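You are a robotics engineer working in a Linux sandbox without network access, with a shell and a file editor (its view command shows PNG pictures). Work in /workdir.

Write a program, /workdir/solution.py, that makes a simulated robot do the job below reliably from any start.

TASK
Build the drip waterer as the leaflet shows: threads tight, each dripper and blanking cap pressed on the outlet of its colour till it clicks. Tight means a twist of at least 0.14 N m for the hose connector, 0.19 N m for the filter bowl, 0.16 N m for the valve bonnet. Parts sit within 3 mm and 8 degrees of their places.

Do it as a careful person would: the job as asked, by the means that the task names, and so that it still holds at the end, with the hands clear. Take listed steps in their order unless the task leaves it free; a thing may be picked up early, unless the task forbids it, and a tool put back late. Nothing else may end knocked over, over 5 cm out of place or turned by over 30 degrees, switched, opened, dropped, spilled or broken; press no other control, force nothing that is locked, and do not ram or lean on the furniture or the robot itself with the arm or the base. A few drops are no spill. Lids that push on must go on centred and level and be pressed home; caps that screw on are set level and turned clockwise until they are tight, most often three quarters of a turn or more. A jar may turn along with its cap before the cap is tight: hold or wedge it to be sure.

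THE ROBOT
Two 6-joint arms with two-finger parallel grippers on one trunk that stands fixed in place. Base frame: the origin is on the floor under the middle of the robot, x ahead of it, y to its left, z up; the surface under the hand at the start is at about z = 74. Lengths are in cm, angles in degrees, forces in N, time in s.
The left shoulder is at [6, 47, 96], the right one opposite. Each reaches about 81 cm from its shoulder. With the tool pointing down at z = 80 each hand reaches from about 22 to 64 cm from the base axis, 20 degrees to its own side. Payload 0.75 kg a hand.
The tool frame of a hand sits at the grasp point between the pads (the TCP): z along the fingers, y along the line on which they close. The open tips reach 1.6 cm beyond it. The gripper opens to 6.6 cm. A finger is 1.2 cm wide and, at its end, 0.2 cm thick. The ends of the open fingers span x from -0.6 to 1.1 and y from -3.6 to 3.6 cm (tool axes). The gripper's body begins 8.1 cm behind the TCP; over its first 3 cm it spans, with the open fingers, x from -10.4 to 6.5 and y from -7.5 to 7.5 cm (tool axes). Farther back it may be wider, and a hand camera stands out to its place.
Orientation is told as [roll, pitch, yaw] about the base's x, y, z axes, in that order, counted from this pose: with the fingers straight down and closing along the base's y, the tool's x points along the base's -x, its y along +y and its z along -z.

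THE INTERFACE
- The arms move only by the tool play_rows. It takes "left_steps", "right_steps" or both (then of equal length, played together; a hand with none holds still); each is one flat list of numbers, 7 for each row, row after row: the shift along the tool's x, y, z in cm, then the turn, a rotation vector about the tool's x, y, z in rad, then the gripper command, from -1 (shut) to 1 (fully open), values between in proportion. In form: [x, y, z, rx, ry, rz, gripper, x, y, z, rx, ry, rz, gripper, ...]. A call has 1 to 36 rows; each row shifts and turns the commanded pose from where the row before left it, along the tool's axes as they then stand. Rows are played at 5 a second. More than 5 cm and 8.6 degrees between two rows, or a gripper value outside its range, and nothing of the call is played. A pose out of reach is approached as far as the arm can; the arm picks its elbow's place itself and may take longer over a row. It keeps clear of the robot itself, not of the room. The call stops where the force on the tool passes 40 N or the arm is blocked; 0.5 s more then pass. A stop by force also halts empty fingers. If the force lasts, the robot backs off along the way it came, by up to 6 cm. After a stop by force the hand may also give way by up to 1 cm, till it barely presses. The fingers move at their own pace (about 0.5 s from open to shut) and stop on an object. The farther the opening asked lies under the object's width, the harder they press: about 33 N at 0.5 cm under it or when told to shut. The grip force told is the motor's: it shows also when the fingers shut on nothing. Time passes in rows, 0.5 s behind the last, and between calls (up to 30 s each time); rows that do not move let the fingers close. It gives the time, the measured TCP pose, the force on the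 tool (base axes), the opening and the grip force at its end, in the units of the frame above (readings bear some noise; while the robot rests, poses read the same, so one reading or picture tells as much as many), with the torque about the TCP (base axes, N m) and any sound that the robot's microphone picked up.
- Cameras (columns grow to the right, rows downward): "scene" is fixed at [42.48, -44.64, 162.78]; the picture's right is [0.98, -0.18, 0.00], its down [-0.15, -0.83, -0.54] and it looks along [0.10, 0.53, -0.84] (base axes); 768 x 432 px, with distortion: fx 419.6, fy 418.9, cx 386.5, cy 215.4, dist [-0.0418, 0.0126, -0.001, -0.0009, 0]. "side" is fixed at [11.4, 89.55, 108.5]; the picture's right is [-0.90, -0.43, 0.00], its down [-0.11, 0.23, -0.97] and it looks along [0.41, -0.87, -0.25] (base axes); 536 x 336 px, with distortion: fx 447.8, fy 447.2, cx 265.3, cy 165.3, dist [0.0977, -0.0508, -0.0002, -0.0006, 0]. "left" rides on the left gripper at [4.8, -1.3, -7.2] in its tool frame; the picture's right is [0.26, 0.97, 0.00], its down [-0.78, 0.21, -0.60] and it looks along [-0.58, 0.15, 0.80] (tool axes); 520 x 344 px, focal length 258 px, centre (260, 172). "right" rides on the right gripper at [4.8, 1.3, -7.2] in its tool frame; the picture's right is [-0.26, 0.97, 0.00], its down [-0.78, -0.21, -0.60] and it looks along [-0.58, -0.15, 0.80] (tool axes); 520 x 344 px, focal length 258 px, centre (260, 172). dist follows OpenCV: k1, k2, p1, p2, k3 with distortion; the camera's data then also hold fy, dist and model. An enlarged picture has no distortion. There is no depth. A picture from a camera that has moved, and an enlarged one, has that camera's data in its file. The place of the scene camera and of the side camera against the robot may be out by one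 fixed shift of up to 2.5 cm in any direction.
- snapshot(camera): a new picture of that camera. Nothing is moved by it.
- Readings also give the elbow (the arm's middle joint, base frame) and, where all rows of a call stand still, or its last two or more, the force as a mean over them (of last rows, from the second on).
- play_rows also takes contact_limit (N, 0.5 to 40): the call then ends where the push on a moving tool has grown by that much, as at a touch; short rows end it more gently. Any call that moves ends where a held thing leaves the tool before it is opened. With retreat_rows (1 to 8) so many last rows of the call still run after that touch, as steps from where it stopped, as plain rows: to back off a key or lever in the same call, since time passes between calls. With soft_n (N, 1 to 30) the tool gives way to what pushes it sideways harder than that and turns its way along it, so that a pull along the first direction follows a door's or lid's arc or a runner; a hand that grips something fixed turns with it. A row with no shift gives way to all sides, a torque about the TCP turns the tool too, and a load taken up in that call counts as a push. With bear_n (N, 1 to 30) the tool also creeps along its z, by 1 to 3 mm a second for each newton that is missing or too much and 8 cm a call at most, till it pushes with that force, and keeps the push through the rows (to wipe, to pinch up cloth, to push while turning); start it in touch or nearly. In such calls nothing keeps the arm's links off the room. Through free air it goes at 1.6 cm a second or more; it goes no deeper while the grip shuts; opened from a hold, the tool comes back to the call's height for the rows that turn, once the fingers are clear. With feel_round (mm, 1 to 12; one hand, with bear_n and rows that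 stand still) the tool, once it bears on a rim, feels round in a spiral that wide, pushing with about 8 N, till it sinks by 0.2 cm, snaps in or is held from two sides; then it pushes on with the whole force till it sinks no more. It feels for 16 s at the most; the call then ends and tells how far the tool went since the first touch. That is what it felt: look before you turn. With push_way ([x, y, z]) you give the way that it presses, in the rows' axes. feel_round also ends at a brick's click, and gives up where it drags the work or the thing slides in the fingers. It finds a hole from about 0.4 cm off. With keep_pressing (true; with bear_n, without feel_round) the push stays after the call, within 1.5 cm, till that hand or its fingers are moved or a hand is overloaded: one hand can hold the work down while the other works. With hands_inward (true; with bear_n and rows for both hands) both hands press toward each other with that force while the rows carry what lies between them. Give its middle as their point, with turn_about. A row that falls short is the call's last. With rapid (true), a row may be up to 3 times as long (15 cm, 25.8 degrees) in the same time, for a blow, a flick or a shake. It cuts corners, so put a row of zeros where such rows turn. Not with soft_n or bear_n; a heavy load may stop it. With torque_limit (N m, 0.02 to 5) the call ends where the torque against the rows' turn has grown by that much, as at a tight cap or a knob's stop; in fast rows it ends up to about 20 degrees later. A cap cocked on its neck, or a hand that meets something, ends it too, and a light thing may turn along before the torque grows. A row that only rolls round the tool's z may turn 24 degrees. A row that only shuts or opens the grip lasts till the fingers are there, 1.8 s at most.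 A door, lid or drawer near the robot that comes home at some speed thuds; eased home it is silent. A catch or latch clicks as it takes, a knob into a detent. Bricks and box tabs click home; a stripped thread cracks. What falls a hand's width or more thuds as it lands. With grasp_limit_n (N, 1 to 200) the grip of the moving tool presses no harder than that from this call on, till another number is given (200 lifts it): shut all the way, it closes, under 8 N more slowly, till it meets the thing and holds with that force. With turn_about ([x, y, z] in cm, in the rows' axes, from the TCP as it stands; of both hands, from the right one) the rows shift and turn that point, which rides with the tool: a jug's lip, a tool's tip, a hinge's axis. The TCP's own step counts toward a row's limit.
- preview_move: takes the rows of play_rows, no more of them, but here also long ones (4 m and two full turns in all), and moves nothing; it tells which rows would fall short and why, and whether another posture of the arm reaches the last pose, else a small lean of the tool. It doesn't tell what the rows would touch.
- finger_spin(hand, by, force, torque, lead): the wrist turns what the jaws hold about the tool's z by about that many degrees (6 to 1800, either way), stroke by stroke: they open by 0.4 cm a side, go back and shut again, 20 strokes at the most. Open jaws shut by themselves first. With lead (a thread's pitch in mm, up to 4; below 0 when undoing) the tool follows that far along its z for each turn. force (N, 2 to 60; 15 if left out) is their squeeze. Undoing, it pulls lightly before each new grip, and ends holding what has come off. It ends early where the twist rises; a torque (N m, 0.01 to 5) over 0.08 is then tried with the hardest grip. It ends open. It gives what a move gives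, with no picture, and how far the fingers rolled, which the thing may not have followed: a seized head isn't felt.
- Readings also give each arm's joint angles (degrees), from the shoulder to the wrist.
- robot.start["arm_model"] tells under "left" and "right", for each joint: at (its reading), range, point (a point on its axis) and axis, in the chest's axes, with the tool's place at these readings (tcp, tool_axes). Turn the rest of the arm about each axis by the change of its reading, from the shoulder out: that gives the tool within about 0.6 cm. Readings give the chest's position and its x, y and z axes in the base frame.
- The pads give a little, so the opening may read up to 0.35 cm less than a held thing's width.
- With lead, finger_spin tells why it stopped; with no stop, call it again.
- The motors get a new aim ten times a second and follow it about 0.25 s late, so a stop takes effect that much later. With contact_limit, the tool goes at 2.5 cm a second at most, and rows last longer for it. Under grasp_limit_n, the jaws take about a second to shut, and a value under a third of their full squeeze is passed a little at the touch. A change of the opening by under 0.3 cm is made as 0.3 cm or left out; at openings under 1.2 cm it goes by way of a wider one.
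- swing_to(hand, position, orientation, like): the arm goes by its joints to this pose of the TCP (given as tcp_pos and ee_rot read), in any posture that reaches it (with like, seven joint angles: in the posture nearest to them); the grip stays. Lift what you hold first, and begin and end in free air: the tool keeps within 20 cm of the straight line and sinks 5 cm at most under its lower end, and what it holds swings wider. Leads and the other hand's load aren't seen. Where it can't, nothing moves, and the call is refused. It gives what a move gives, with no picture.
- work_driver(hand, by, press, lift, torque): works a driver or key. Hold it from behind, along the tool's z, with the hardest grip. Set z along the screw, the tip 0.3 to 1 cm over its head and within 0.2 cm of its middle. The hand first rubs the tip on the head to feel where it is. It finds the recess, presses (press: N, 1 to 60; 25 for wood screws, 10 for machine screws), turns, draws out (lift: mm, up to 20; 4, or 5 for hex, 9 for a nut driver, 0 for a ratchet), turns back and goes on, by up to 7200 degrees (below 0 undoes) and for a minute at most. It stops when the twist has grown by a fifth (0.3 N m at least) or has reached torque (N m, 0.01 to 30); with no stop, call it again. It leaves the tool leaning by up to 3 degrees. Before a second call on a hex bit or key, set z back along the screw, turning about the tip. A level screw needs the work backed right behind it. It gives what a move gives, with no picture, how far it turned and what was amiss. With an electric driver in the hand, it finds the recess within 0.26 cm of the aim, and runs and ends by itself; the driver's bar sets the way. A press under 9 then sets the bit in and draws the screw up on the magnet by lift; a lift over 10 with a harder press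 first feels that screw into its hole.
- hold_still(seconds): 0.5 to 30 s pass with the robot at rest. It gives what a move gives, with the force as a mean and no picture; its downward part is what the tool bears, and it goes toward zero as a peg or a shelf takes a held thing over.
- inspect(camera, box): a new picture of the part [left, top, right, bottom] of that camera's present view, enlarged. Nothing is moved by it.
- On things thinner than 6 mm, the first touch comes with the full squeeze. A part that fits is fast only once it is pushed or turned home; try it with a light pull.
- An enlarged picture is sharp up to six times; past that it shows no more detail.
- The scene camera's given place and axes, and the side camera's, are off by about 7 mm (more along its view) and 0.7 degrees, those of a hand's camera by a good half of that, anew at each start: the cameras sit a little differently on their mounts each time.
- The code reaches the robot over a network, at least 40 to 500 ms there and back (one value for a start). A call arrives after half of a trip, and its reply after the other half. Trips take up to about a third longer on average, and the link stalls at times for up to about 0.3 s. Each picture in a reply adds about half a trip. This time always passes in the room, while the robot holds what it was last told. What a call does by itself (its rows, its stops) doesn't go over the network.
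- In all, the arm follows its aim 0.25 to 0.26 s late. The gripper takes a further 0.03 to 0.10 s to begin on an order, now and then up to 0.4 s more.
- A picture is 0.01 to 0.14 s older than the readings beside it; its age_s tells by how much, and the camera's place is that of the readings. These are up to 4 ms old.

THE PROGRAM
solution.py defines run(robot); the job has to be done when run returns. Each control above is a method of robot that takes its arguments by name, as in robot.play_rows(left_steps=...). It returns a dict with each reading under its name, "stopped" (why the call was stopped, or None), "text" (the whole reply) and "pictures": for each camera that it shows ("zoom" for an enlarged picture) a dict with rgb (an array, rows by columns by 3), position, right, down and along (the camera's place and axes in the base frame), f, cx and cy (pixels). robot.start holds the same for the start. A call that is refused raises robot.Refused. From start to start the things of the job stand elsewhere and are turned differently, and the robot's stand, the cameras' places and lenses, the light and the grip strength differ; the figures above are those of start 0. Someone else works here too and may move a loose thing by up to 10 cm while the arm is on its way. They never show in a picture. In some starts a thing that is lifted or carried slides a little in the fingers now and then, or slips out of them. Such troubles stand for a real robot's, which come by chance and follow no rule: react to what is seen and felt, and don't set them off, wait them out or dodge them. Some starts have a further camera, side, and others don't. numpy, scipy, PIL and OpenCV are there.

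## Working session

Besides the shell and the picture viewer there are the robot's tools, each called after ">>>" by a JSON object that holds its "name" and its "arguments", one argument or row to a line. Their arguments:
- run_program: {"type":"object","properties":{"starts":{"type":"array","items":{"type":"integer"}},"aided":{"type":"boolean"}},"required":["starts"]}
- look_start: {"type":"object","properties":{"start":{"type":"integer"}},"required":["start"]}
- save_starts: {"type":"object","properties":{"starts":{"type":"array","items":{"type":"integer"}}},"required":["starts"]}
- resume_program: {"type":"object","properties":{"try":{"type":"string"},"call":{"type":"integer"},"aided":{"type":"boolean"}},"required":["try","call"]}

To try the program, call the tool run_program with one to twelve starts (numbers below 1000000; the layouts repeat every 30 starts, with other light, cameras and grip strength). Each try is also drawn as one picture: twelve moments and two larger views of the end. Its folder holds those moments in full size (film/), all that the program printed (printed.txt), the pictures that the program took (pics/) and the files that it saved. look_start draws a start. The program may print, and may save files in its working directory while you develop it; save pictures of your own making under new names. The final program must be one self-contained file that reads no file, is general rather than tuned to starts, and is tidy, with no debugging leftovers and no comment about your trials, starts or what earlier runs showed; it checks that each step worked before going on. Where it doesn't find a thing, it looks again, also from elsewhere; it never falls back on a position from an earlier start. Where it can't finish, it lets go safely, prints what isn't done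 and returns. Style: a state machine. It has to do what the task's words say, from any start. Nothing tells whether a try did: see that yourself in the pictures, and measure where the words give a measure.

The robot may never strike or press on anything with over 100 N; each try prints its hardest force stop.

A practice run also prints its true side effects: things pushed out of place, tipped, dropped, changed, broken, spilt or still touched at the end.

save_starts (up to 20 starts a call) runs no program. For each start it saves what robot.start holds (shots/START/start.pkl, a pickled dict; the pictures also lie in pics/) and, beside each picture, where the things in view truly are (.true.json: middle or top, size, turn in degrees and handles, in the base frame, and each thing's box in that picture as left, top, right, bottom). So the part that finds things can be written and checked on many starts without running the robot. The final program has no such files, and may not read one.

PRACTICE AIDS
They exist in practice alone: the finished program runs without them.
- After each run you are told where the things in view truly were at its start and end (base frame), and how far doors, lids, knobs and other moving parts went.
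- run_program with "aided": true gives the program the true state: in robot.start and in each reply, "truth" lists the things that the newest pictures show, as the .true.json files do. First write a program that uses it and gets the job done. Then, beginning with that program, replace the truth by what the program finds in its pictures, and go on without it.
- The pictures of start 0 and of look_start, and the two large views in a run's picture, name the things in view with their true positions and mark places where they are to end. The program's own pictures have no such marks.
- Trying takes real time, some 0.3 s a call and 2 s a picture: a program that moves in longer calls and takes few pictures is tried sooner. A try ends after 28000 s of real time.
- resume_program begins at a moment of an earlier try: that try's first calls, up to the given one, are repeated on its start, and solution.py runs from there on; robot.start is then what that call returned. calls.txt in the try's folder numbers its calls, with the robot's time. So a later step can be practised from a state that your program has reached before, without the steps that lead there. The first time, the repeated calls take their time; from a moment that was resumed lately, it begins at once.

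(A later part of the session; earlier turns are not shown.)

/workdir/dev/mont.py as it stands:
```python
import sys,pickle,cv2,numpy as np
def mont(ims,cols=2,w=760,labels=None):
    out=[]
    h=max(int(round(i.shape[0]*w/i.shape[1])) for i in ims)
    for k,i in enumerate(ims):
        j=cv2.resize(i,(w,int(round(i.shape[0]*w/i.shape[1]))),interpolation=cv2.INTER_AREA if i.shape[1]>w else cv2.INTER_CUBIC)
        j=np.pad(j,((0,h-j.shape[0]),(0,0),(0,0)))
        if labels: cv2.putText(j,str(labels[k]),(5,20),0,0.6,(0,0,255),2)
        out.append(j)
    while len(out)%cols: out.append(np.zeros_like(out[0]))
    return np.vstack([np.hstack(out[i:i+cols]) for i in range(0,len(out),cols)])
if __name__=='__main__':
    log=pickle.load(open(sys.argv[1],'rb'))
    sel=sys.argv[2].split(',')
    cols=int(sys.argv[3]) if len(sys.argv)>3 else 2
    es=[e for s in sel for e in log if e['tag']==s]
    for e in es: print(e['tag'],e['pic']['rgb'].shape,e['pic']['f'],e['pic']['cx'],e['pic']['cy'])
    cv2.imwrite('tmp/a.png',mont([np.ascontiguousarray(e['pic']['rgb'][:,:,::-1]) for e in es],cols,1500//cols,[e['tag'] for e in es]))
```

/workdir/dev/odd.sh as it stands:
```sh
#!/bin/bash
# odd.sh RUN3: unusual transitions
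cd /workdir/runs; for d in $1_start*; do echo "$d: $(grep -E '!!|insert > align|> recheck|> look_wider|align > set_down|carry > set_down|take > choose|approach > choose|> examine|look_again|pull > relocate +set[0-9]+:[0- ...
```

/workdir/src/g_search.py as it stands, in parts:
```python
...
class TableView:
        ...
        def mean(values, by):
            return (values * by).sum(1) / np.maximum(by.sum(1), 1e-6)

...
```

>>> {"name": "run_program", "arguments": {
  "starts": [272,274,276,278,280,281,283,284,286,287,289,290],
  "aided": true
}}

```text
start 272: the program ran to its end; ended at 1429 s after 912 calls; force stops 0; side effects: none; picture: runs/042_start272/film.png
truly, at the start (base frame, cm): drip manifold middle [51.2, 9.6, 77.5], turned -89.0 degrees; filter screen middle [37.4, 35.7, 76.6], turned -84.0 degrees; valve piston middle [67.4, 31.6, 75.7], turned -56.0 degrees; valve spring middle [54.5, 41.6, 75.0], turned -55.0 degrees; filter bowl middle [52.9, 49.8, 77.1], turned -105.0 degrees; valve bonnet middle [65.1, 51.5, 76.5], turned -92.0 degrees; hose connector middle [46.9, 36.9, 76.1], turned -118.0 degrees; blue dripper middle [59.4, -22.1, 75.5], turned -108.0 degrees; yellow dripper middle [48.2, -13.4, 75.5], turned -118.0 degrees; green dripper middle [47.6, -28.2, 75.5], turned -120.0 degrees; red dripper middle [41.5, -11.4, 75.5], turned -67.0 degrees; blanking cap middle [55.8, -17.4, 74.9], turned -102.0 degrees; blanking cap middle [55.2, -31.1, 74.9], turned -73.0 degrees
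truly, at the end (base frame, cm): drip manifold middle [42.6, 9.7, 77.5], turned -80.0 degrees; filter screen middle [41.2, 17.5, 82.4], turned -101.0 degrees; valve piston middle [42.4, 10.9, 81.5], turned -35.0 degrees; valve spring middle [42.5, 10.8, 83.2], turned -94.0 degrees; filter bowl middle [41.2, 17.6, 82.9], turned -151.0 degrees; valve bonnet middle [42.4, 10.9, 82.4], turned -150.0 degrees; hose connector middle [39.9, 24.3, 82.0], turned -171.0 degrees; blue dripper middle [46.1, 5.3, 81.4], turned -80.0 degrees; yellow dripper middle [47.8, -3.7, 81.4], turned -111.0 degrees; green dripper middle [41.8, -0.2, 81.4], turned -85.0 degrees; red dripper middle [42.7, -4.7, 81.4], turned -112.0 degrees; blanking cap middle [41.0, 4.4, 80.7], turned -74.0 degrees; blanking cap middle [46.9, 0.8, 80.7], turned -54.0 degrees
left: 0 {'states': 120, 'surveys': 1, 'pulls': 1}

start 274: the program ran to its end; ended at 2004 s after 1059 calls; force stops 0; side effects: none; picture: runs/042_start274/film.png
truly, at the start (base frame, cm): drip manifold middle [59.9, 9.1, 77.5], turned -74.0 degrees; filter screen middle [62.4, 46.7, 76.6], turned -93.0 degrees; valve piston middle [56.1, 38.1, 75.7], turned -85.0 degrees; valve spring middle [46.0, 38.5, 75.0], turned -56.0 degrees; filter bowl middle [41.8, 47.8, 77.1], turned -120.0 degrees; valve bonnet middle [55.8, 53.3, 76.5], turned -102.0 degrees; hose connector middle [56.4, 32.2, 76.1], turned -80.0 degrees; blue dripper middle [50.7, -19.0, 75.5], turned -91.0 degrees; yellow dripper middle [41.2, -16.7, 75.5], turned -83.0 degrees; green dripper middle [49.7, -29.5, 75.5], turned -108.0 degrees; red dripper middle [45.6, -11.6, 75.5], turned -89.0 degrees; blanking cap middle [50.6,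 -14.4, 74.9], turned -102.0 degrees; blanking cap middle [67.0, -28.0, 74.9], turned -95.0 degrees
truly, at the end (base frame, cm): drip manifold middle [45.2, 5.2, 77.5], turned -58.0 degrees; filter screen middle [41.0, 12.0, 82.4], turned -132.0 degrees; valve piston middle [44.6, 6.2, 81.5], turned -67.0 degrees; valve spring middle [44.6, 6.2, 83.2], turned -82.0 degrees; filter bowl middle [41.0, 12.0, 82.9], turned -169.0 degrees; valve bonnet middle [44.6, 6.3, 82.4], turned -148.0 degrees; hose connector middle [37.4, 17.8, 82.0], turned -111.0 degrees; blue dripper middle [50.1, 2.4, 81.4], turned -85.0 degrees; yellow dripper middle [55.0, -5.4, 81.4], turned -83.0 degrees; green dripper middle [48.1, -4.3, 81.4], turned -83.0 degrees; red dripper middle [50.6, -8.2, 81.4], turned -91.0 degrees; blanking cap middle [52.5, -1.5, 80.7], turned -174.0 degrees; blanking cap middle [45.7, -0.4, 80.7], turned -47.0 degrees
left: 0 {'states': 131, 'surveys': 1, 'moves': 1, 'pulls': 3}

start 276: the program ran to its end; ended at 1664 s after 1032 calls; force stops 0; side effects: none; picture: runs/042_start276/film.png
truly, at the start (base frame, cm): drip manifold middle [54.8, 10.4, 77.5], turned -86.0 degrees; filter screen middle [46.5, 32.1, 76.6], turned -102.0 degrees; valve piston middle [59.2, 34.4, 75.7], turned -91.0 degrees; valve spring middle [53.7, 37.3, 75.0], turned -83.0 degrees; filter bowl middle [42.7, 45.9, 77.1], turned -111.0 degrees; valve bonnet middle [62.6, 43.1, 76.5], turned -83.0 degrees; hose connector middle [40.8, 24.7, 76.1], turned -61.0 degrees; blue dripper middle [58.6, -26.0, 75.5], turned -122.0 degrees; yellow dripper middle [41.6, -14.1, 75.5], turned -73.0 degrees; green dripper middle [50.6, -33.0, 75.5],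 turned -65.0 degrees; red dripper middle [53.2, -17.7, 75.5], turned -81.0 degrees; blanking cap middle [60.1, -12.1, 74.9], turned -113.0 degrees; blanking cap middle [60.7, -18.7, 74.9], turned -58.0 degrees
truly, at the end (base frame, cm): drip manifold middle [45.3, 7.5, 77.5], turned -79.0 degrees; filter screen middle [43.8, 15.3, 82.4], turned -117.0 degrees; valve piston middle [45.1, 8.7, 81.5], turned -51.0 degrees; valve spring middle [45.1, 8.6, 83.2], turned -143.0 degrees; filter bowl middle [43.8, 15.4, 82.9], turned -152.0 degrees; valve bonnet middle [45.1, 8.7, 82.4], turned -122.0 degrees; hose connector middle [42.4, 22.0, 82.0], turned -61.0 degrees; blue dripper middle [48.9, 3.1, 81.4], turned -94.0 degrees; yellow dripper middle [50.7, -5.9, 81.4], turned -75.0 degrees; green dripper middle [44.7, -2.4, 81.4], turned -31.0 degrees; red dripper middle [45.6, -6.9, 81.4], turned -56.0 degrees; blanking cap middle [49.8, -1.4, 80.7], turned -90.0 degrees; blanking cap middle [43.8, 2.1, 80.7], turned -1.0 degrees
left: 0 {'states': 131, 'surveys': 2, 'moves': 1, 'pulls': 1}

start 278: the program ran to its end; ended at 1677 s after 963 calls; force stops 0; side effects: none; picture: runs/042_start278/film.png
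truly, at the start (base frame, cm): drip manifold middle [56.4, 9.0, 77.5], turned -88.0 degrees; filter screen middle [63.2, 46.2, 76.6], turned -56.0 degrees; valve piston middle [54.9, 35.6, 75.7], turned -73.0 degrees; valve spring middle [45.7, 37.4, 75.0], turned -96.0 degrees; filter bowl middle [37.7, 50.1, 77.1], turned -92.0 degrees; valve bonnet middle [54.7, 53.9, 76.5], turned -115.0 degrees; hose connector middle [43.4, 30.5, 76.1], turned -119.0 degrees; blue dripper middle [44.1, -21.9, 75.5], turned -84.0 degrees; yellow dripper middle [39.2, -4.8, 75.5], turned -104.0 degrees; green dripper middle [52.0, -28.1, 75.5], turned -78.0 degrees; red dripper middle [61.9, -24.9, 75.5], turned -71.0 degrees; blanking cap middle [62.3, -14.7, 74.9], turned -109.0 degrees; blanking cap middle [57.4, -25.6, 74.9], turned -77.0 degrees
truly, at the end (base frame, cm): drip manifold middle [44.5, 7.2, 77.5], turned -70.0 degrees; filter screen middle [41.8, 14.7, 82.4], turned -95.0 degrees; valve piston middle [44.1, 8.3, 81.5], turned -103.0 degrees; valve spring middle [44.1, 8.2, 83.2], turned -124.0 degrees; filter bowl middle [41.8, 14.7, 82.9], turned -130.0 degrees; valve bonnet middle [44.1, 8.3, 82.4], turned -162.0 degrees; hose connector middle [39.6, 21.1, 82.0], turned -132.0 degrees; blue dripper middle [48.7, 3.4, 81.4], turned -45.0 degrees; yellow dripper middle [51.7, -5.3, 81.4], turned -92.0 degrees; green dripper middle [45.3, -2.7, 81.4], turned -52.0 degrees; red dripper middle [46.8, -7.0, 81.4], turned -26.0 degrees; blanking cap middle [50.2, -1.0, 80.7], turned -81.0 degrees; blanking cap middle [43.8, 1.6, 80.7], turned -49.0 degrees
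left: 0 {'states': 124, 'surveys': 1, 'pulls': 2}

start 280: the program ran to its end; ended at 1505 s after 999 calls; force stops 0; side effects: none; picture: runs/042_start280/film.png
truly, at the start (base frame, cm): drip manifold middle [57.0, 9.7, 77.5], turned -102.0 degrees; filter screen middle [51.1, 41.0, 76.6], turned -79.0 degrees; valve piston middle [55.4, 35.1, 75.7], turned -60.0 degrees; valve spring middle [49.9, 30.8, 75.0], turned -95.0 degrees; filter bowl middle [42.5, 54.3, 77.1], turned -124.0 degrees; valve bonnet middle [56.1, 54.7, 76.5], turned -55.0 degrees; hose connector middle [44.3, 32.7, 76.1], turned -57.0 degrees; blue dripper middle [62.6, -12.8, 75.5], turned -100.0 degrees; yellow dripper middle [45.6, -11.9, 75.5], turned -64.0 degrees; green dripper middle [44.4, -24.3, 75.5], turned -85.0 degrees; red dripper middle [50.4, -22.0, 75.5], turned -77.0 degrees; blanking cap middle [55.3, -16.2, 74.9], turned -72.0 degrees; blanking cap middle [54.8, -35.7, 74.9], turned -56.0 degrees
truly, at the end (base frame, cm): drip manifold middle [45.9, 9.3, 77.5], turned -93.0 degrees; filter screen middle [46.3, 17.3, 82.4], turned -105.0 degrees; valve piston middle [45.9, 10.6, 81.5], turned -107.0 degrees; valve spring middle [45.9, 10.6, 83.2], turned -110.0 degrees; filter bowl middle [46.3, 17.3, 82.9], turned -165.0 degrees; valve bonnet middle [46.0, 10.5, 82.4], turned -112.0 degrees; hose connector middle [46.6, 24.1, 82.0], turned -95.0 degrees; blue dripper middle [48.2, 4.2, 81.4], turned -58.0 degrees; yellow dripper middle [47.8, -5.0, 81.4], turned -78.0 degrees; green dripper middle [42.8, -0.1, 81.4], turned -61.0 degrees; red dripper middle [42.6, -4.7, 81.4], turned -55.0 degrees; blanking cap middle [48.0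, -0.4, 80.7], turned -54.0 degrees; blanking cap middle [43.0, 4.5, 80.7], turned -15.0 degrees
left: 0 {'states': 122, 'surveys': 1, 'pulls': 2}

start 281: the program ran to its end; ended at 1951 s after 1067 calls; force stops 0; side effects: none; picture: runs/042_start281/film.png
truly, at the start (base frame, cm): drip manifold middle [58.0, 6.8, 77.5], turned -65.0 degrees; filter screen middle [63.2, 32.9, 76.6], turned -110.0 degrees; valve piston middle [56.2, 29.9, 75.7], turned -120.0 degrees; valve spring middle [51.3, 44.9, 75.0], turned -96.0 degrees; filter bowl middle [47.0, 51.4, 77.1], turned -69.0 degrees; valve bonnet middle [56.6, 53.6, 76.5], turned -81.0 degrees; hose connector middle [39.5, 33.1, 76.1], turned -94.0 degrees; blue dripper middle [66.1, -25.1, 75.5], turned -84.0 degrees; yellow dripper middle [47.1, -16.2, 75.5], turned -81.0 degrees; green dripper middle [61.0, -19.2, 75.5], turned -88.0 degrees; red dripper middle [59.0, -26.0, 75.5], turned -88.0 degrees; blanking cap middle [51.9, -16.3, 74.9], turned -52.0 degrees; blanking cap middle [54.1, -27.5, 74.9], turned -85.0 degrees
truly, at the end (base frame, cm): drip manifold middle [45.5, 5.7, 77.5], turned -57.0 degrees; filter screen middle [41.2, 12.4, 82.4], turned -147.0 degrees; valve piston middle [44.8, 6.7, 81.5], turned -146.0 degrees; valve spring middle [44.8, 6.7, 83.2], turned -164.0 degrees; filter bowl middle [41.2, 12.4, 82.9], turned -127.0 degrees; valve bonnet middle [44.9, 6.7, 82.4], turned -146.0 degrees; hose connector middle [37.5, 18.1, 82.0], turned -126.0 degrees; blue dripper middle [50.4, 3.0, 81.4], turned -52.0 degrees; yellow dripper middle [55.4, -4.8, 81.4], turned -81.0 degrees; green dripper middle [48.6, -3.7, 81.4], turned -36.0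 degrees; red dripper middle [51.1, -7.6, 81.4], turned -49.0 degrees; blanking cap middle [52.9, -0.9, 80.7], turned -37.0 degrees; blanking cap middle [46.1, 0.1, 80.7], turned -58.0 degrees
left: 0 {'states': 140, 'surveys': 1, 'pulls': 4}

start 283: the program ran to its end; ended at 1820 s after 1109 calls; force stops 1, the hardest at 40 N; side effects: none; picture: runs/042_start283/film.png
truly, at the start (base frame, cm): drip manifold middle [54.6, 17.1, 77.5], turned -85.0 degrees; filter screen middle [51.0, 52.5, 76.6], turned -62.0 degrees; valve piston middle [67.2, 43.9, 75.7], turned -102.0 degrees; valve spring middle [63.2, 44.7, 75.0], turned -85.0 degrees; filter bowl middle [43.4, 53.4, 77.1], turned -126.0 degrees; valve bonnet middle [64.2, 52.2, 76.5], turned -66.0 degrees; hose connector middle [53.2, 43.1, 76.1], turned -83.0 degrees; blue dripper middle [59.3, -16.0, 75.5], turned -77.0 degrees; yellow dripper middle [39.2, 0.3, 75.5], turned -106.0 degrees; green dripper middle [40.3, -12.0, 75.5], turned -62.0 degrees; red dripper middle [46.3, -4.0, 75.5], turned -84.0 degrees; blanking cap middle [53.7, -4.1, 74.9], turned -57.0 degrees; blanking cap middle [53.3, -23.1, 74.9], turned -57.0 degrees
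truly, at the end (base frame, cm): drip manifold middle [44.8, 8.7, 77.5], turned -75.0 degrees; filter screen middle [42.6, 16.4, 82.4], turned -103.0 degrees; valve piston middle [44.5, 9.8, 81.5], turned -91.0 degrees; valve spring middle [44.5, 9.8, 83.2], turned -123.0 degrees; filter bowl middle [42.6, 16.4, 82.9], turned 180.0 degrees; valve bonnet middle [44.5, 9.9, 82.4], turned -126.0 degrees; hose connector middle [40.8, 23.0, 82.0], turned -121.0 degrees; blue dripper middle [48.6, 4.6, 81.4], turned -54.0 degrees; yellow dripper middle [51.1, -4.3, 81.4], turned -116.0 degrees; green dripper middle [44.8, -1.2, 81.4], turned -55.0 degrees; red dripper middle [46.1, -5.7, 81.4], turned -85.0 degrees; blanking cap middle [43.6, 3.2, 80.7], turned -62.0 degrees; blanking cap middle [49.8, 0.1, 80.7], turned -40.0 degrees
left: 0 {'states': 137, 'surveys': 1, 'moves': 3, 'pulls': 2}

start 284: the program ran to its end; ended at 1942 s after 1059 calls; force stops 0; side effects: none; picture: runs/042_start284/film.png
truly, at the start (base frame, cm): drip manifold middle [60.2, 9.1, 77.5], turned -88.0 degrees; filter screen middle [45.5, 42.8, 76.6], turned -117.0 degrees; valve piston middle [54.5, 32.9, 75.7], turned -56.0 degrees; valve spring middle [50.9, 43.1, 75.0], turned -72.0 degrees; filter bowl middle [47.5, 51.5, 77.1], turned -76.0 degrees; valve bonnet middle [63.8, 41.8, 76.5], turned -69.0 degrees; hose connector middle [39.8, 32.7, 76.1], turned -129.0 degrees; blue dripper middle [63.4, -21.4, 75.5], turned -118.0 degrees; yellow dripper middle [40.5, -4.6, 75.5], turned -72.0 degrees; green dripper middle [50.2, -17.5, 75.5], turned -88.0 degrees; red dripper middle [52.3, -26.7, 75.5], turned -63.0 degrees; blanking cap middle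 [45.8, -10.8, 74.9], turned -66.0 degrees; blanking cap middle [52.1, -21.9, 74.9], turned -111.0 degrees
truly, at the end (base frame, cm): drip manifold middle [45.4, 6.8, 77.5], turned -74.0 degrees; filter screen middle [43.1, 14.5, 82.4], turned -149.0 degrees; valve piston middle [45.0, 7.9, 81.5], turned -82.0 degrees; valve spring middle [45.1, 7.9, 83.2], turned -112.0 degrees; filter bowl middle [43.2, 14.5, 82.9], turned -112.0 degrees; valve bonnet middle [45.0, 8.0, 82.4], turned -103.0 degrees; hose connector middle [41.3, 21.0, 82.0], turned -165.0 degrees; blue dripper middle [49.3, 2.7, 81.4], turned -82.0 degrees; yellow dripper middle [51.8, -6.1, 81.4], turned -81.0 degrees; green dripper middle [45.6, -3.1, 81.4], turned -119.0 degrees; red dripper middle [46.8, -7.6, 81.4], turned -62.0 degrees; blanking cap middle [50.6, -1.7, 80.7], turned -62.0 degrees; blanking cap middle [44.3, 1.3, 80.7], turned -88.0 degrees
left: 0 {'states': 132, 'surveys': 1, 'moves': 2, 'pulls': 2}

start 286: the program ran to its end; ended at 902 s after 606 calls; force stops 0; side effects: none; picture: runs/042_start286/film.png
truly, at the start (base frame, cm): drip manifold middle [52.5, 12.0, 77.5], turned -92.0 degrees; filter screen middle [39.1, 32.2, 76.6], turned -59.0 degrees; valve piston middle [65.4, 34.6, 75.7], turned -55.0 degrees; valve spring middle [56.2, 43.9, 75.0], turned -52.0 degrees; filter bowl middle [43.4, 38.3, 77.1], turned -82.0 degrees; valve bonnet middle [47.7, 50.5, 76.5], turned -122.0 degrees; hose connector middle [57.1, 36.7, 76.1], turned -94.0 degrees; blue dripper middle [50.5, -10.4, 75.5], turned -89.0 degrees; yellow dripper middle [37.5, -7.3, 75.5], turned -118.0 degrees; green dripper middle [40.1, -18.1, 75.5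], turned -61.0 degrees; red dripper middle [59.4, -10.7, 75.5], turned -78.0 degrees; blanking cap middle [56.8, -18.1, 74.9], turned -59.0 degrees; blanking cap middle [59.9, -24.8, 74.9], turned -104.0 degrees
truly, at the end (base frame, cm): drip manifold middle [42.2, 10.4, 77.5], turned -85.0 degrees; filter screen middle [41.4, 18.4, 82.4], turned -115.0 degrees; valve piston middle [42.1, 11.7, 81.5], turned -59.0 degrees; valve spring middle [98.4, 46.6, 74.7], turned -27.0 degrees; filter bowl middle [41.5, 18.4, 82.9], turned -117.0 degrees; valve bonnet middle [47.7, 50.5, 76.5], turned -122.0 degrees; hose connector middle [57.1, 36.7, 76.1], turned -94.0 degrees; blue dripper middle [50.5, -10.4, 75.5], turned -89.0 degrees; yellow dripper middle [48.3, -20.6, 75.5], turned -137.0 degrees; green dripper middle [40.1, -18.1, 75.5], turned -61.0 degrees; red dripper middle [59.4, -10.7, 75.5], turned -78.0 degrees; blanking cap middle [56.8, -18.1, 74.9], turned -59.0 degrees; blanking cap middle [59.9, -24.8, 74.9], turned -104.0 degrees
368 !! set_down valve spring Dropped stopped in row 11 (left hand): the held thing left the tool; the commanded po
603 !! survey  GiveUp the valve spring can't be found
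Not finished: the valve spring can't be found. Not done: valve spring, valve bonnet, hose connector, blue dripper, yellow dripper, green dripper, red dripper, blanking cap, blanking cap.
left: 9 {'states': 63, 'surveys': 7, 'moves': 1, 'pulls': 1, 'drops': 1, 'vain surveys': 6}

start 287: the program ran to its end; ended at 1702 s after 1009 calls; force stops 0; side effects: none; picture: runs/042_start287/film.png
truly, at the start (base frame, cm): drip manifold middle [56.7, 9.6, 77.5], turned -98.0 degrees; filter screen middle [41.5, 40.7, 76.6], turned -101.0 degrees; valve piston middle [63.8, 38.2, 75.7], turned -125.0 degrees; valve spring middle [53.3, 39.7, 75.0], turned -115.0 degrees; filter bowl middle [41.6, 52.0, 77.1], turned -104.0 degrees; valve bonnet middle [49.8, 50.8, 76.5], turned -111.0 degrees; hose connector middle [41.0, 25.7, 76.1], turned -92.0 degrees; blue dripper middle [62.9, -12.8, 75.5], turned -78.0 degrees; yellow dripper middle [52.0, -17.6, 75.5], turned -128.0 degrees; green dripper middle [60.2, -24.9, 75.5], turned -91.0 degrees; red dripper middle [39.1, -11.5, 75.5], turned -93.0 degrees; blanking cap middle [46.3, -16.0, 74.9], turned -113.0 degrees; blanking cap middle [69.3, -18.1, 74.9], turned -85.0 degrees
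truly, at the end (base frame, cm): drip manifold middle [42.5, 10.1, 77.5], turned -84.0 degrees; filter screen middle [41.6, 18.0, 82.4], turned -126.0 degrees; valve piston middle [42.3, 11.2, 81.5], turned -86.0 degrees; valve spring middle [42.3, 11.2, 83.2], turned -154.0 degrees; filter bowl middle [41.6, 18.0, 82.9], turned -139.0 degrees; valve bonnet middle [42.4, 11.2, 82.4], turned -171.0 degrees; hose connector middle [40.9, 24.8, 82.0], turned -109.0 degrees; blue dripper middle [45.6, 5.4, 81.4], turned -54.0 degrees; yellow dripper middle [46.6, -3.8, 81.4], turned -115.0 degrees; green dripper middle [40.9, 0.2, 81.4], turned -40.0 degrees; red dripper middle [41.4, -4.3, 81.4], turned -116.0 degrees; blanking cap middle [40.4, 4.8, 80.7], turned -95.0 degrees; blanking cap middle [46.1, 0.8, 80.7], turned -98.0 degrees
left: 0 {'states': 127, 'surveys': 1, 'moves': 1, 'pulls': 2}

start 289: the program ran to its end; ended at 1454 s after 943 calls; force stops 0; side effects: none; picture: runs/042_start289/film.png
truly, at the start (base frame, cm): drip manifold middle [51.7, 12.9, 77.5], turned -79.0 degrees; filter screen middle [37.3, 38.6, 76.6], turned -60.0 degrees; valve piston middle [69.4, 32.3, 75.7], turned -63.0 degrees; valve spring middle [49.7, 34.1, 75.0], turned -116.0 degrees; filter bowl middle [52.2, 52.1, 77.1], turned -128.0 degrees; valve bonnet middle [68.6, 40.1, 76.5], turned -80.0 degrees; hose connector middle [45.0, 35.2, 76.1], turned -101.0 degrees; blue dripper middle [45.9, -16.7, 75.5], turned -85.0 degrees; yellow dripper middle [40.6, -13.2, 75.5], turned -94.0 degrees; green dripper middle [59.2, -21.8, 75.5], turned -98.0 degrees; red dripper middle [49.1, -27.8, 75.5], turned -124.0 degrees; blanking cap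 middle [60.7, -9.7, 74.9], turned -116.0 degrees; blanking cap middle [54.8, -35.3, 74.9], turned -104.0 degrees
truly, at the end (base frame, cm): drip manifold middle [42.5, 8.3, 77.5], turned -71.0 degrees; filter screen middle [39.9, 15.9, 82.4], turned -86.0 degrees; valve piston middle [42.2, 9.4, 81.5], turned -45.0 degrees; valve spring middle [42.2, 9.4, 83.2], turned -147.0 degrees; filter bowl middle [39.9, 15.9, 82.9], turned -174.0 degrees; valve bonnet middle [42.1, 9.4, 82.4], turned -137.0 degrees; hose connector middle [37.7, 22.3, 82.0], turned -135.0 degrees; blue dripper middle [46.6, 4.4, 81.4], turned -80.0 degrees; yellow dripper middle [49.5, -4.3, 81.4], turned -93.0 degrees; green dripper middle [43.1, -1.6, 81.4], turned -53.0 degrees; red dripper middle [44.6, -6.0, 81.4], turned -94.0 degrees; blanking cap middle [48.1, 0.0, 80.7], turned -110.0 degrees; blanking cap middle [41.7, 2.7, 80.7], turned -69.0 degrees
left: 0 {'states': 115, 'surveys': 1, 'pulls': 1}

start 290: the program ran to its end; ended at 1613 s after 1076 calls; force stops 0; side effects: none; picture: runs/042_start290/film.png
truly, at the start (base frame, cm): drip manifold middle [58.4, 6.4, 77.5], turned -100.0 degrees; filter screen middle [50.5, 34.8, 76.6], turned -79.0 degrees; valve piston middle [59.0, 29.1, 75.7], turned -81.0 degrees; valve spring middle [61.4, 41.6, 75.0], turned -59.0 degrees; filter bowl middle [42.1, 39.7, 77.1], turned -76.0 degrees; valve bonnet middle [63.8, 46.7, 76.5], turned -68.0 degrees; hose connector middle [42.2, 29.6, 76.1], turned -117.0 degrees; blue dripper middle [65.7, -22.8, 75.5], turned -121.0 degrees; yellow dripper middle [37.4, -12.1, 75.5], turned -61.0 degrees; green dripper middle [41.3, -18.0, 75.5], turned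 -123.0 degrees; red dripper middle [60.7, -25.9, 75.5], turned -72.0 degrees; blanking cap middle [59.8, -15.9, 74.9], turned -102.0 degrees; blanking cap middle [71.2, -27.9, 74.9], turned -61.0 degrees
truly, at the end (base frame, cm): drip manifold middle [45.4, 7.7, 77.5], turned -85.0 degrees; filter screen middle [44.7, 15.6, 82.4], turned -99.0 degrees; valve piston middle [45.3, 8.9, 81.5], turned -55.0 degrees; valve spring middle [45.3, 8.8, 83.2], turned -93.0 degrees; filter bowl middle [44.7, 15.7, 82.9], turned -101.0 degrees; valve bonnet middle [45.3, 8.9, 82.4], turned -132.0 degrees; hose connector middle [44.0, 22.5, 82.0], turned -157.0 degrees; blue dripper middle [48.5, 3.0, 81.4], turned -71.0 degrees; yellow dripper middle [49.4, -6.2, 81.4], turned -63.0 degrees; green dripper middle [43.8, -2.1, 81.4], turned -112.0 degrees; red dripper middle [44.2, -6.7, 81.4], turned -27.0 degrees; blanking cap middle [43.3, 2.5, 80.7], turned -55.0 degrees; blanking cap middle [48.9, -1.6, 80.7], turned -49.0 degrees
left: 0 {'states': 126, 'surveys': 1, 'pulls': 2}
```

```bash
cd /workdir; dev/odd.sh 042; awk '$2>=300 && $2<=420' runs/042_start286/trace.txt | cut -c1-330; cat tmp/q.py; grep -h "force" runs/042_start283/trace.txt | cut -c1-200;  grep -h "F-\?[34][0-9]" runs/042_start283/trace.txt | cut -c1-200
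```

```text
042_start272: 245:carry>set_down 
042_start274: 227:insert>align 
042_start276: 310:insert>align 345:approach>choose 349:choose>examine 541:insert>align 684:insert>align 
042_start278: 301:insert>align 368:insert>align 
042_start280: 317:insert>align 
042_start281: 188:insert>align 240:choose>recheck 269:choose>recheck 726:insert>align 
042_start283: 282:insert>align 1020:check>recheck 
042_start284: 998:insert>align 1013:insert>align 
042_start286: 197:insert>align 362:align>set_down 368:!!set_downvalve 377:choose>recheck 603:!!surveyGiveUp 
042_start287: 221:insert>align 319:check>recheck 
042_start289: 
042_start290: 191:insert>align 334:insert>align 574:insert>align 
 454 300 approach > take  / s0.95
 467 308 take > carry w 1.65 held-plan [ 0.2  -0.    0.07] set3:0.08
 474 311 carry > align 
 483 318 align > insert foot [ 0.01 -0.01  1.95] inhand [0.24 0.08 0.07] [-0.  -0.2] F [ 2. -1.  4.] s0.87 m97/107 set3:0.06 s0.88 m94/102
 497 334 insert > check  s0.86 m63/76
 498 336 check > tick_off  m88/98 s0.91 seen [-0.01  0.05 -0.04]
 498 336 choose > approach valve spring -> seat tilt 0 az 0 at [56.47 44.13]
 513 348 approach > take  / s0.90
 525 355 take > carry w 1.11 held-plan [ 0.3  -0.    0.21] set3:0.02
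 532 358 carry > align 
 534 362 align > set_down foot [0.17 0.29 2.53] inhand [0.58 0.07 0.25] [ 1.4 -0. ] F [ 1. -1.  4.] s0.71 s0.43 s0.58 s0.71 s0.73 s0.74 s0.72 s0.61 m65/95
 541 368 !! set_down valve spring Dropped stopped in row 11 (left hand): the held thing left the tool; the commanded pose is now the measured one
 553 377 after_drop > choose  s0.76 s0.44 s0.61 s0.75 s0.76 s0.79 s0.78 s0.62 / / /
 553 377 choose > reopen 
 553 377 reopen > choose 
 553 377 choose > recheck 
 559 381 recheck > tick_off  m119/134 s0.83 seen [-0.02  0.01  0.01]
 559 381 choose > survey 
 611 414 survey > choose  / / / / / / / / / / /
 611 414 choose > survey 
exec(open('/workdir/dev/load.py').read())
def calls(run,a,b):
    for e in getlog(run):
        if a<=e['n']<=b and 'r' in e:
            r=e['r'];s='left' if 'left_steps' in e['kw'] or e['kw'].get('camera')=='left' else 'right'
            if s+'_tcp_pos' in r: print(e['n'],e['kind'][:5],len(e['kw'].get(s+'_steps',[]))//7,r[s+'_tcp_pos'],r[s+'_ee_rot'],r[s+'_force'],r[s+'_grip_width'],np.array(r.get(s+'_joint angles',r.get(s+'_joint_angles',[]))).round(),[l[:150] for l in r['text'].split('\n') if not l.startswith(('left_','right_','chest','time','left joints','right joints'))][:2] if r['stopped'] or 'out of' in r['text'] else '')
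calls(sys.argv[1],int(sys.argv[2]),int(sys.argv[3]))
```

```bash
cd /workdir; python3 tmp/q.py 042_start286 348 370 | cut -c1-170; cat dev/load.py; cat tmp/q4.py; cat dev/tr.py; python3 dev/tr.py 042_start286 "valve spring" 345 380 | cut -c1-200
```

```text
349 play_ 9 [56.04, 43.79, 78.21] [2.3, 1.1, -5.9] [-1.3, -0.5, 2.0] 2.75 [ 5. 43.  0. 78. -3. 60.  0.] 
350 play_ 9 [56.08, 43.91, 78.42] [2.5, 1.2, -6.5] [4.5, -0.4, 2.7] 2.75 [ 5. 43.  0. 78. -3. 60. -0.] 
351 play_ 9 [55.96, 43.78, 78.26] [2.3, 1.2, -6.1] [4.2, 0.5, 2.6] 2.75 [ 5. 43.  0. 78. -3. 60. -0.] 
352 play_ 5 [55.63, 43.77, 75.95] [2.2, 2.2, -6.1] [-5.8, 0.5, 2.8] 2.75 [ 5. 46.  0. 78. -3. 58. -0.] 
353 play_ 2 [55.67, 43.76, 75.92] [2.2, 2.1, -6.1] [-3.2, 1.0, 2.7] 1.11 [ 5. 46.  0. 78. -3. 58. -0.] 
354 play_ 2 [55.4, 43.75, 77.97] [2.2, 2.8, -6.0] [1.9, 0.3, -4.8] 1.11 [ 5. 43.  0. 78. -2. 61. -0.] 
355 play_ 2 [55.45, 43.75, 78.33] [2.1, 3.2, -6.0] [-2.1, -0.2, -5.3] 1.11 [ 5. 43.  0. 78. -2. 62. -0.] 
356 play_ 9 [55.57, 43.78, 93.1] [2.5, 2.3, -4.9] [-2.5, -0.6, -6.0] 1.11 [ 5. 32.  0. 68. -2. 82.  0.] 
357 play_ 13 [42.06, 12.38, 93.68] [3.3, 1.7, -45.7] [-2.0, 1.1, -2.4] 1.11 [45. 32.  0. 67. -3. 83. -0.] 
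358 play_ 4 [42.1, 12.06, 86.76] [2.9, 1.9, -46.2] [2.7, -2.5, 3.8] 1.11 [45. 36.  0. 73. -3. 73. -0.] 
359 play_ 1 [42.05, 12.12, 86.63] [2.9, 2.0, -46.2] [0.9, -1.3, 2.9] 1.11 [45. 36.  0. 73. -3. 72. -0.] 
361 play_ 1 [42.04, 12.13, 86.6] [2.9, 2.1, -46.2] [1.4, -0.7, 3.5] 1.11 [45. 36.  0. 73. -3. 72. -0.] 
363 play_ 1 [42.04, 12.14, 86.57] [2.9, 2.1, -46.2] [1.5, -1.6, 2.9] 1.11 [45. 36.  0. 73. -3. 72. -0.] 
365 play_ 1 [42.03, 12.15, 86.55] [2.9, 2.1, -46.2] [0.5, 0.0, 3.6] 1.11 [45. 36.  0. 73. -3. 72. -0.] 
367 play_ 4 [41.99, 12.17, 92.66] [3.0, 2.2, -45.9] [-2.1, 1.9, -5.2] 1.11 [45. 33.  0. 67. -3. 82. -0.] 
368 play_ 14 [55.41, 38.96, 92.92] [2.6, -0.6, -10.7] [5.9, -1.8, 2.0] 0.0 [10. 31.  0. 71. -3. 78.  0.] ['heard: thud', 'stopped in row 11 (left hand): the held thing le
369 play_ 3 [51.09, 38.52, 95.66] [2.7, 0.6, -10.8] [12.0, -1.8, 0.4] 6.59 [12. 22.  0. 80. -3. 79.  2.] 
370 play_ 1 [51.0, 38.52, 95.73] [2.7, 0.6, -10.8] [12.4, -1.2, 1.0] 6.59 [12. 22.  0. 80. -3. 79.  2.] 
import glob,pickle,sys,time
import numpy as np
np.set_printoptions(precision=2,suppress=True,linewidth=220)
for _f in sorted(glob.glob('/workdir/src/*.py')): exec(compile(open(_f).read(),_f,'exec'))
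sys.path.insert(0,'/workdir/dev')
from mont import mont
def manT(truth):
    m=[t for t in truth if t['name']=='drip manifold'][0]
    return on_table(m['centre'][0],m['centre'][1],m['yaw']*DEG)
def dots(im,px,col,k=1,r=1):
    for p in np.reshape(px,(-1,2)):
        if np.all(np.abs(p)<5000): cv2.circle(im,tuple(np.int32(np.round(((p+.5)*k-.5)*8))),int(r*8),col,-1,cv2.LINE_AA,3)
def bgr(p,k=1,g=1):
    im=cv2.resize(p.rgb[:,:,::-1],None,fx=k,fy=k,interpolation=cv2.INTER_CUBIC)
    return np.ascontiguousarray((255*(im/255.)**g).astype(np.uint8))
def plot(series,w=500,h=330,title=''):
    im=np.full((h,w,3),255,np.uint8);A=np.vstack([np.c_[x,y] for x,y in series]);lo,hi=A.min(0),A.max(0);lo,hi=lo-.05*(hi-lo)-1e-9,hi+.05*(hi-lo)+1e-9
    P=lambda a:np.c_[(a[:,0]-lo[0])/(hi[0]-lo[0])*w,(hi[1]-a[:,1])/(hi[1]-lo[1])*h]
    o=P(np.zeros((1,2)))[0].clip(-9,5000).astype(int);cv2.line(im,(o[0],0),(o[0],h),(200,200,200));cv2.line(im,(0,o[1]),(w,o[1]),(200,200,200))
    cols=[(255,0,0),(0,160,0),(0,0,255),(200,0,200),(0,160,200),(200,160,0),(0,0,0),(120,120,120)]
    for k,(x,y) in enumerate(series): dots(im,P(np.c_[x,y]),cols[k%8],r=2)
    cv2.putText(im,f'{title} x[{lo[0]:.2f},{hi[0]:.2f}] y[{lo[1]:.2f},{hi[1]:.2f}]',(3,14),0,.45,(0,0,0));cv2.rectangle(im,(0,0),(w-1,h-1),(0,0,0));return im
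def getlog(run):
    return pickle.loads(b''.join(open(f,'rb').read() for f in sorted(glob.glob(f'/workdir/runs/{run}/log.pkl*'))))
def pdata(e):
    p=list(e['pics'].values())[0];return {**p,'rgb':cv2.imdecode(p['rgb'],1)}
def readT(r,side): return frame(Rotation.from_euler('xyz',r[side+'_ee_rot'],degrees=True).as_matrix()@TOOL_DOWN,r[side+'_tcp_pos'])
SH={'left':np.array([6,47,96.]),'right':np.array([6,-47,96.])}
def save(ims,cols=3,w=500,labels=None,name='a'): cv2.imwrite(f'/workdir/tmp/{name}.png',mont(ims,cols,w,labels))
import base64,zlib,io
class _U(pickle.Unpickler):
    def persistent_load(s,i): return None if i=='spy' else KIND[i[5:]] if i.startswith('kind:') else globals()[i]
def unblob(e): return _U(io.BytesIO(zlib.decompress(base64.b64decode(e['blob'])))).load()
import json
def layout(n):
    T={}
    for f in glob.glob(f'/workdir/shots/{n%30}/pics/*.true.json'):
        d=json.load(open(f))
        for t in (d if isinstance(d,list) else d.get('things',d.get('truth'))): T[(t['name'],round(t['centre'][0]),round(t['centre'][1]))]=t
    return list(T.values())
KIND={k.name:k for k in LEFT_KINDS+RIGHT_KINDS}
def shots(run):
    """(entry, Picture with true-ish pose, pose note) for each tagged hand picture"""
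    log=getlog(run);out=[]
    for e,n in zip(log,log[1:]+[{}]):
        if e.get('pics') and n.get('kind')=='note' and n['tag']=='look': n=log[log.index(n)+1] if False else [x for x in log if x['kind']=='note' and x['tag']=='pose' and x['n']==e['n']][:1];n=n[0] if isinstance(n,list) and n else (n or {})
        if e.get('pics') and n.get('kind')=='note' and n['tag']=='pose': out.append((e,n))
    return out
def picture_of(e,n):
    p=Picture(pdata(e));p.pose=n['pose']@n['cam']
    for side in(-1,1): p.hide(apply(inverse(n['cam']),(FINGER+(0,n['w']/2,0))*(1,side,1)),0.02)
    return p
def overlay(p,kind,pose,size=390,marks=True,half=None):
    c=apply(pose,[0,0,kind.height/2]);u=p.project(c);h=(half or np.hypot(kind.radius,kind.height/2)*1.15)*p.f/c[2];k=size/(2*h)
    A=np.array([[k,0,size/2-k*u[0]],[0,k,size/2-k*u[1]]]);im=cv2.warpAffine(p.rgb[:,:,::-1],A,(size,size),flags=cv2.INTER_CUBIC)
    pts,_=visible_edges(p,kind,pose);dots(im,p.project(apply(pose,pts))@A[:,:2].T+A[:,2],(255,0,255),r=1)
    return im
exec(open('/workdir/dev/load.py').read())
run=sys.argv[1];log=getlog(run);P={};F={};ims=[];L=[]
for x in log:
    if x['kind']=='note' and x['tag']=='fit' and x['kind_']=='valve spring': F.setdefault(x['n'],[]).append(x)
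    if x['kind']=='note' and x['tag']=='pose': P[x['n']]=x
for e in log:
    if e['kind']=='inspect' and e['n'] in F and (len(sys.argv)<3 or str(e['n']) in sys.argv[2:]):
        p=picture_of(e,P[e['n']]);f=F[e['n']][0];ims.append(overlay(p,SPRING,f['T'],half=1.9));L.append('%d s%.2f'%(e['n'],f['s']))
save(ims,3,390,L)
# tr.py RUN name a b : truth of a thing over calls (changes only)
exec(open('/workdir/dev/load.py').read())
log=getlog(sys.argv[1]);last=None
for e in log:
    if e['kind'] not in('note','check') and int(sys.argv[3])<=e['n']<=int(sys.argv[4]) and e['r'].get('truth'):
        t=[(t['centre'],t['tilt']) for t in e['r']['truth'] if sys.argv[2] in t['name']];s='left' if 'left_steps' in e['kw'] else 'right'
        if t!=last: print(e['n'],e['tag'].split()[0],*t,e['r'].get(s+'_grip_width'),e['r'].get(s+'_force'))
        last=t
345 approach ([56.2, 43.9, 75.0], 0) 2.75 [3.7, 0.1, 2.9]
353 take ([56.4, 43.8, 75.0], 0) 1.11 [-3.2, 1.0, 2.7]
354 take ([56.1, 43.8, 77.1], 1) 1.11 [1.9, 0.3, -4.8]
355 take ([56.1, 43.8, 77.4], 1) 1.11 [-2.1, -0.2, -5.3]
356 carry ([56.3, 43.8, 92.2], 1) 1.11 [-2.5, -0.6, -6.0]
357 carry ([42.4, 11.7, 92.8], 0) 1.11 [-2.0, 1.1, -2.4]
358 carry ([42.4, 11.4, 85.8], 0) 1.11 [2.7, -2.5, 3.8]
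359 align ([42.4, 11.5, 85.7], 0) 1.11 [0.9, -1.3, 2.9]
363 set_down ([42.3, 11.5, 85.6], 0) 1.11 [1.5, -1.6, 2.9]
367 set_down ([42.3, 11.5, 91.7], 1) 1.11 [-2.1, 1.9, -5.2]
368 set_down ([98.4, 46.6, 74.7], 90) 0.0 [5.9, -1.8, 2.0]
```

```bash
cd /workdir; cat > tmp/hp.py <<'E'
import sys,glob,re,numpy as np,collections
np.set_printoptions(precision=2,suppress=True,linewidth=200)
D=collections.defaultdict(list)
vec=lambda s:[float(x) for x in s.split()]
for r in sys.argv[1:]:
  for d in sorted(glob.glob(f'/workdir/runs/{r}_start*')):
    kind=None;rec=None
    for l in open(d+'/trace.txt'):
        m=re.search(r'choose > approach (.*) -> .* tilt (\d+) az (-?\d+) at \[(.*?)\]',l)
        if m: kind,tilt,az,at=m[1],int(m[2]),int(m[3]),vec(m[4]); reach=np.hypot(at[0]-6,at[1]-(-47 if 'drip' in kind or 'cap' in kind else 47)); kind=kind.split()[-1]
        m=re.search(r'held-plan \[(.*?)\]',l)
        if m: rec=[*vec(m[1]),np.nan,np.nan,tilt,reach,int(d[-3:].lstrip('t')),int(l.split()[1])];D[kind].append(rec)
        m=re.search(r'inhand \[(.*?)\]',l)
        if m and rec and np.isnan(rec[3]): rec[3:5]=vec(m[1])[::2]
for k,v in D.items():
    a=np.array(v);print(k,len(a),'x',a[:,0].mean().round(2),a[:,0].std().round(2),np.percentile(a[:,0],[0,100]),'z',a[:,2].mean().round(2),a[:,2].std().round(2),'seen x',np.nanmean(a[:,3]).round(2),np.nanstd(a[:,3]).round(2),np.nanpercentile(a[:,3],[0,100]),'diff sd',np.nanstd(a[:,3]-a[:,0]).round(2))
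a=np.vstack([np.array(v) for v in D.values()])
for lo in range(32,72,5):
    s=a[(a[:,6]>=lo)&(a[:,6]<lo+5)]
    if len(s): print(lo,len(s),'tilt',s[:,5].mean().round(),'x',s[:,0].mean().round(2),s[:,0].std().round(2),'seen',np.nanmean(s[:,3]).round(2),np.nanstd(s[:,3]).round(2))
s=np.array(D['spring']);print(s[np.argsort(-s[:,3])][:8])
E
python3 tmp/hp.py 037 041 042
```

```text
dripper 159 x 0.06 0.14 [-1.21  0.4 ] z 0.08 0.09 seen x 0.0 0.15 [-1.21  0.35] diff sd 0.06
cap 77 x 0.09 0.1 [-0.14  0.29] z 0.09 0.1 seen x 0.03 0.08 [-0.16  0.26] diff sd 0.05
screen 36 x 0.05 0.08 [-0.11  0.28] z 0.07 0.06 seen x -0.0 0.09 [-0.18  0.23] diff sd 0.04
bowl 38 x 0.03 0.07 [-0.16  0.24] z 0.09 0.06 seen x 0.0 0.07 [-0.17  0.2 ] diff sd 0.05
piston 42 x 0.04 0.12 [-0.19  0.27] z 0.12 0.14 seen x 0.06 0.13 [-0.22  0.27] diff sd 0.05
spring 36 x 0.07 0.1 [-0.19  0.3 ] z 0.08 0.07 seen x 0.09 0.18 [-0.28  0.58] diff sd 0.14
bonnet 37 x 0.02 0.08 [-0.12  0.21] z 0.15 0.12 seen x 0.05 0.09 [-0.09  0.31] diff sd 0.05
connector 39 x 0.07 0.1 [-0.12  0.28] z 0.11 0.07 seen x 0.08 0.12 [-0.16  0.33] diff sd 0.05
32 25 tilt 0.0 x 0.03 0.07 seen 0.01 0.07
37 35 tilt 0.0 x 0.03 0.09 seen 0.0 0.08
42 44 tilt 5.0 x 0.06 0.08 seen 0.02 0.09
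47 109 tilt 4.0 x 0.06 0.09 seen 0.02 0.12
52 91 tilt 11.0 x 0.07 0.11 seen 0.05 0.11
57 73 tilt 15.0 x 0.03 0.18 seen 0.02 0.21
62 62 tilt 22.0 x 0.07 0.11 seen 0.02 0.12
67 16 tilt 35.0 x 0.15 0.11 seen 0.11 0.08
[[  0.3   -0.     0.21   0.58   0.25   0.    50.55 286.   355.  ]
 [  0.21   0.     0.07   0.52  -0.14  20.    57.13 187.   427.  ]
 [  0.28  -0.     0.06   0.41  -0.11  26.    55.73 290.   392.  ]
 [  0.16  -0.     0.14   0.41  -0.07  20.    57.91 255.   304.  ]
 [  0.16  -0.    -0.02   0.36  -0.21  20.    57.08 217.   481.  ]
 [  0.05  -0.     0.08   0.22  -0.13  20.    65.13 239.   345.  ]
 [  0.    -0.    -0.04   0.2   -0.11  20.    62.98 234.   364.  ]
 [ -0.07  -0.     0.03   0.17   0.13   0.    55.92 231.   375.  ]]
```

```bash
cd /workdir; cat >> tmp/hp.py <<'E'
s=s[np.argsort(s[:,0])];print(' '.join('%.2f>%.2f(%d)'%(r[0],r[3],r[5]) for r in s))
s=np.array(D['dripper']);print(s[np.argsort(s[:,0])][:2])
E
python3 tmp/hp.py 037 041 042 | tail -3; awk '$2>=205 && $2<=275' runs/042_start281/trace.txt | cut -c1-200;  awk '$2>=230 && $2<=275' runs/042_start272/trace.txt | cut -c1-200; grep -n "40 N\|force on" runs/042_start283/calls.txt | cut -c1-200 | head -3
```

```text
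-0.19>-0.28(0) -0.11>0.02(0) -0.07>0.17(0) -0.05>0.07(0) -0.03>-0.05(0) -0.02>-0.12(0) -0.02>-0.11(0) 0.00>0.20(20) -0.00>0.17(20) 0.02>0.08(0) 0.02>-0.09(0) 0.02>-0.09(0) 0.03>0.07(0) 0.05>0.03(0) 0.05>0.22(20) 0.06>-0.05(20) 0.06>0.00(0) 0.07>-0.10(0) 0.07>0.10(0) 0.07>-0.00(0) 0.07>0.01(0) 0.09>0.03(14) 0.09>0.06(0) 0.10>0.16(0) 0.10>-0.07(0) 0.11>0.04(20) 0.12>-0.01(20) 0.14>0.12(0) 0.14>0.06(0) 0.15>0.11(0) 0.16>0.36(20) 0.16>0.41(20) 0.20>0.09(0) 0.21>0.52(20) 0.28>0.41(26) 0.30>0.58(0)
[[ -1.21   0.     0.01  -1.21   0.03   8.    59.66 261.   833.  ]
 [ -0.2    0.     0.    -0.24   0.04   8.    51.25 125.   898.  ]]
 378 212 insert > check  comb1 [-0.3   0.    1.85]>[-0.44  0.07  0.63] s0.69 s0.43 s0.51 s0.71 s0.68 s0.63 s0.47 s0.30 m39/78
 379 214 check > tick_off  m88/99 s0.65 seen [-0.08 -0.06  0.  ]
 379 214 choose > pull 
 408 229 pull > relocate  set2:0.04 m142/163 F-10/16
 424 240 relocate > choose M [45.13  4.6 ] -53.3 lack 1.3 m183/226 m171/202 m184/210
 424 240 choose > reopen 
 424 240 reopen > choose 
 424 240 choose > recheck 
 428 244 recheck > tick_off  m191/224 s0.74 seen [-0.02 -0.06  0.1 ]
 428 244 choose > pull 
 455 258 pull > relocate  set2:0.05 m69/78 F-9/7
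 470 269 relocate > choose M [46.08  5.35] -57.2 lack 0.6 m188/227 m171/201 m186/210
 470 269 choose > reopen 
 470 269 reopen > choose 
 470 269 choose > recheck 
 475 273 recheck > tick_off  m172/200 s0.71 seen [-0.02 -0.04  0.07]
 475 273 choose > approach filter bowl -> seat tilt 0 az 0 at [46.44 51.34]
 386 237 approach > take  / s0.97
 401 245 take > carry w 1.65 held-plan [0.27 0.   0.6 ] set4:0.08
 401 245 carry > set_down 
 419 257 set_down > choose  s0.86 s0.85 set1:0.16
 419 257 choose > approach valve piston -> seat tilt 0 az -70 at [58.94 32.13]
 434 267 approach > take  / s0.93
 443 272 take > carry w 1.65 held-plan [-0.07  0.   -0.03] set2:0.03
 450 275 carry > align 
```

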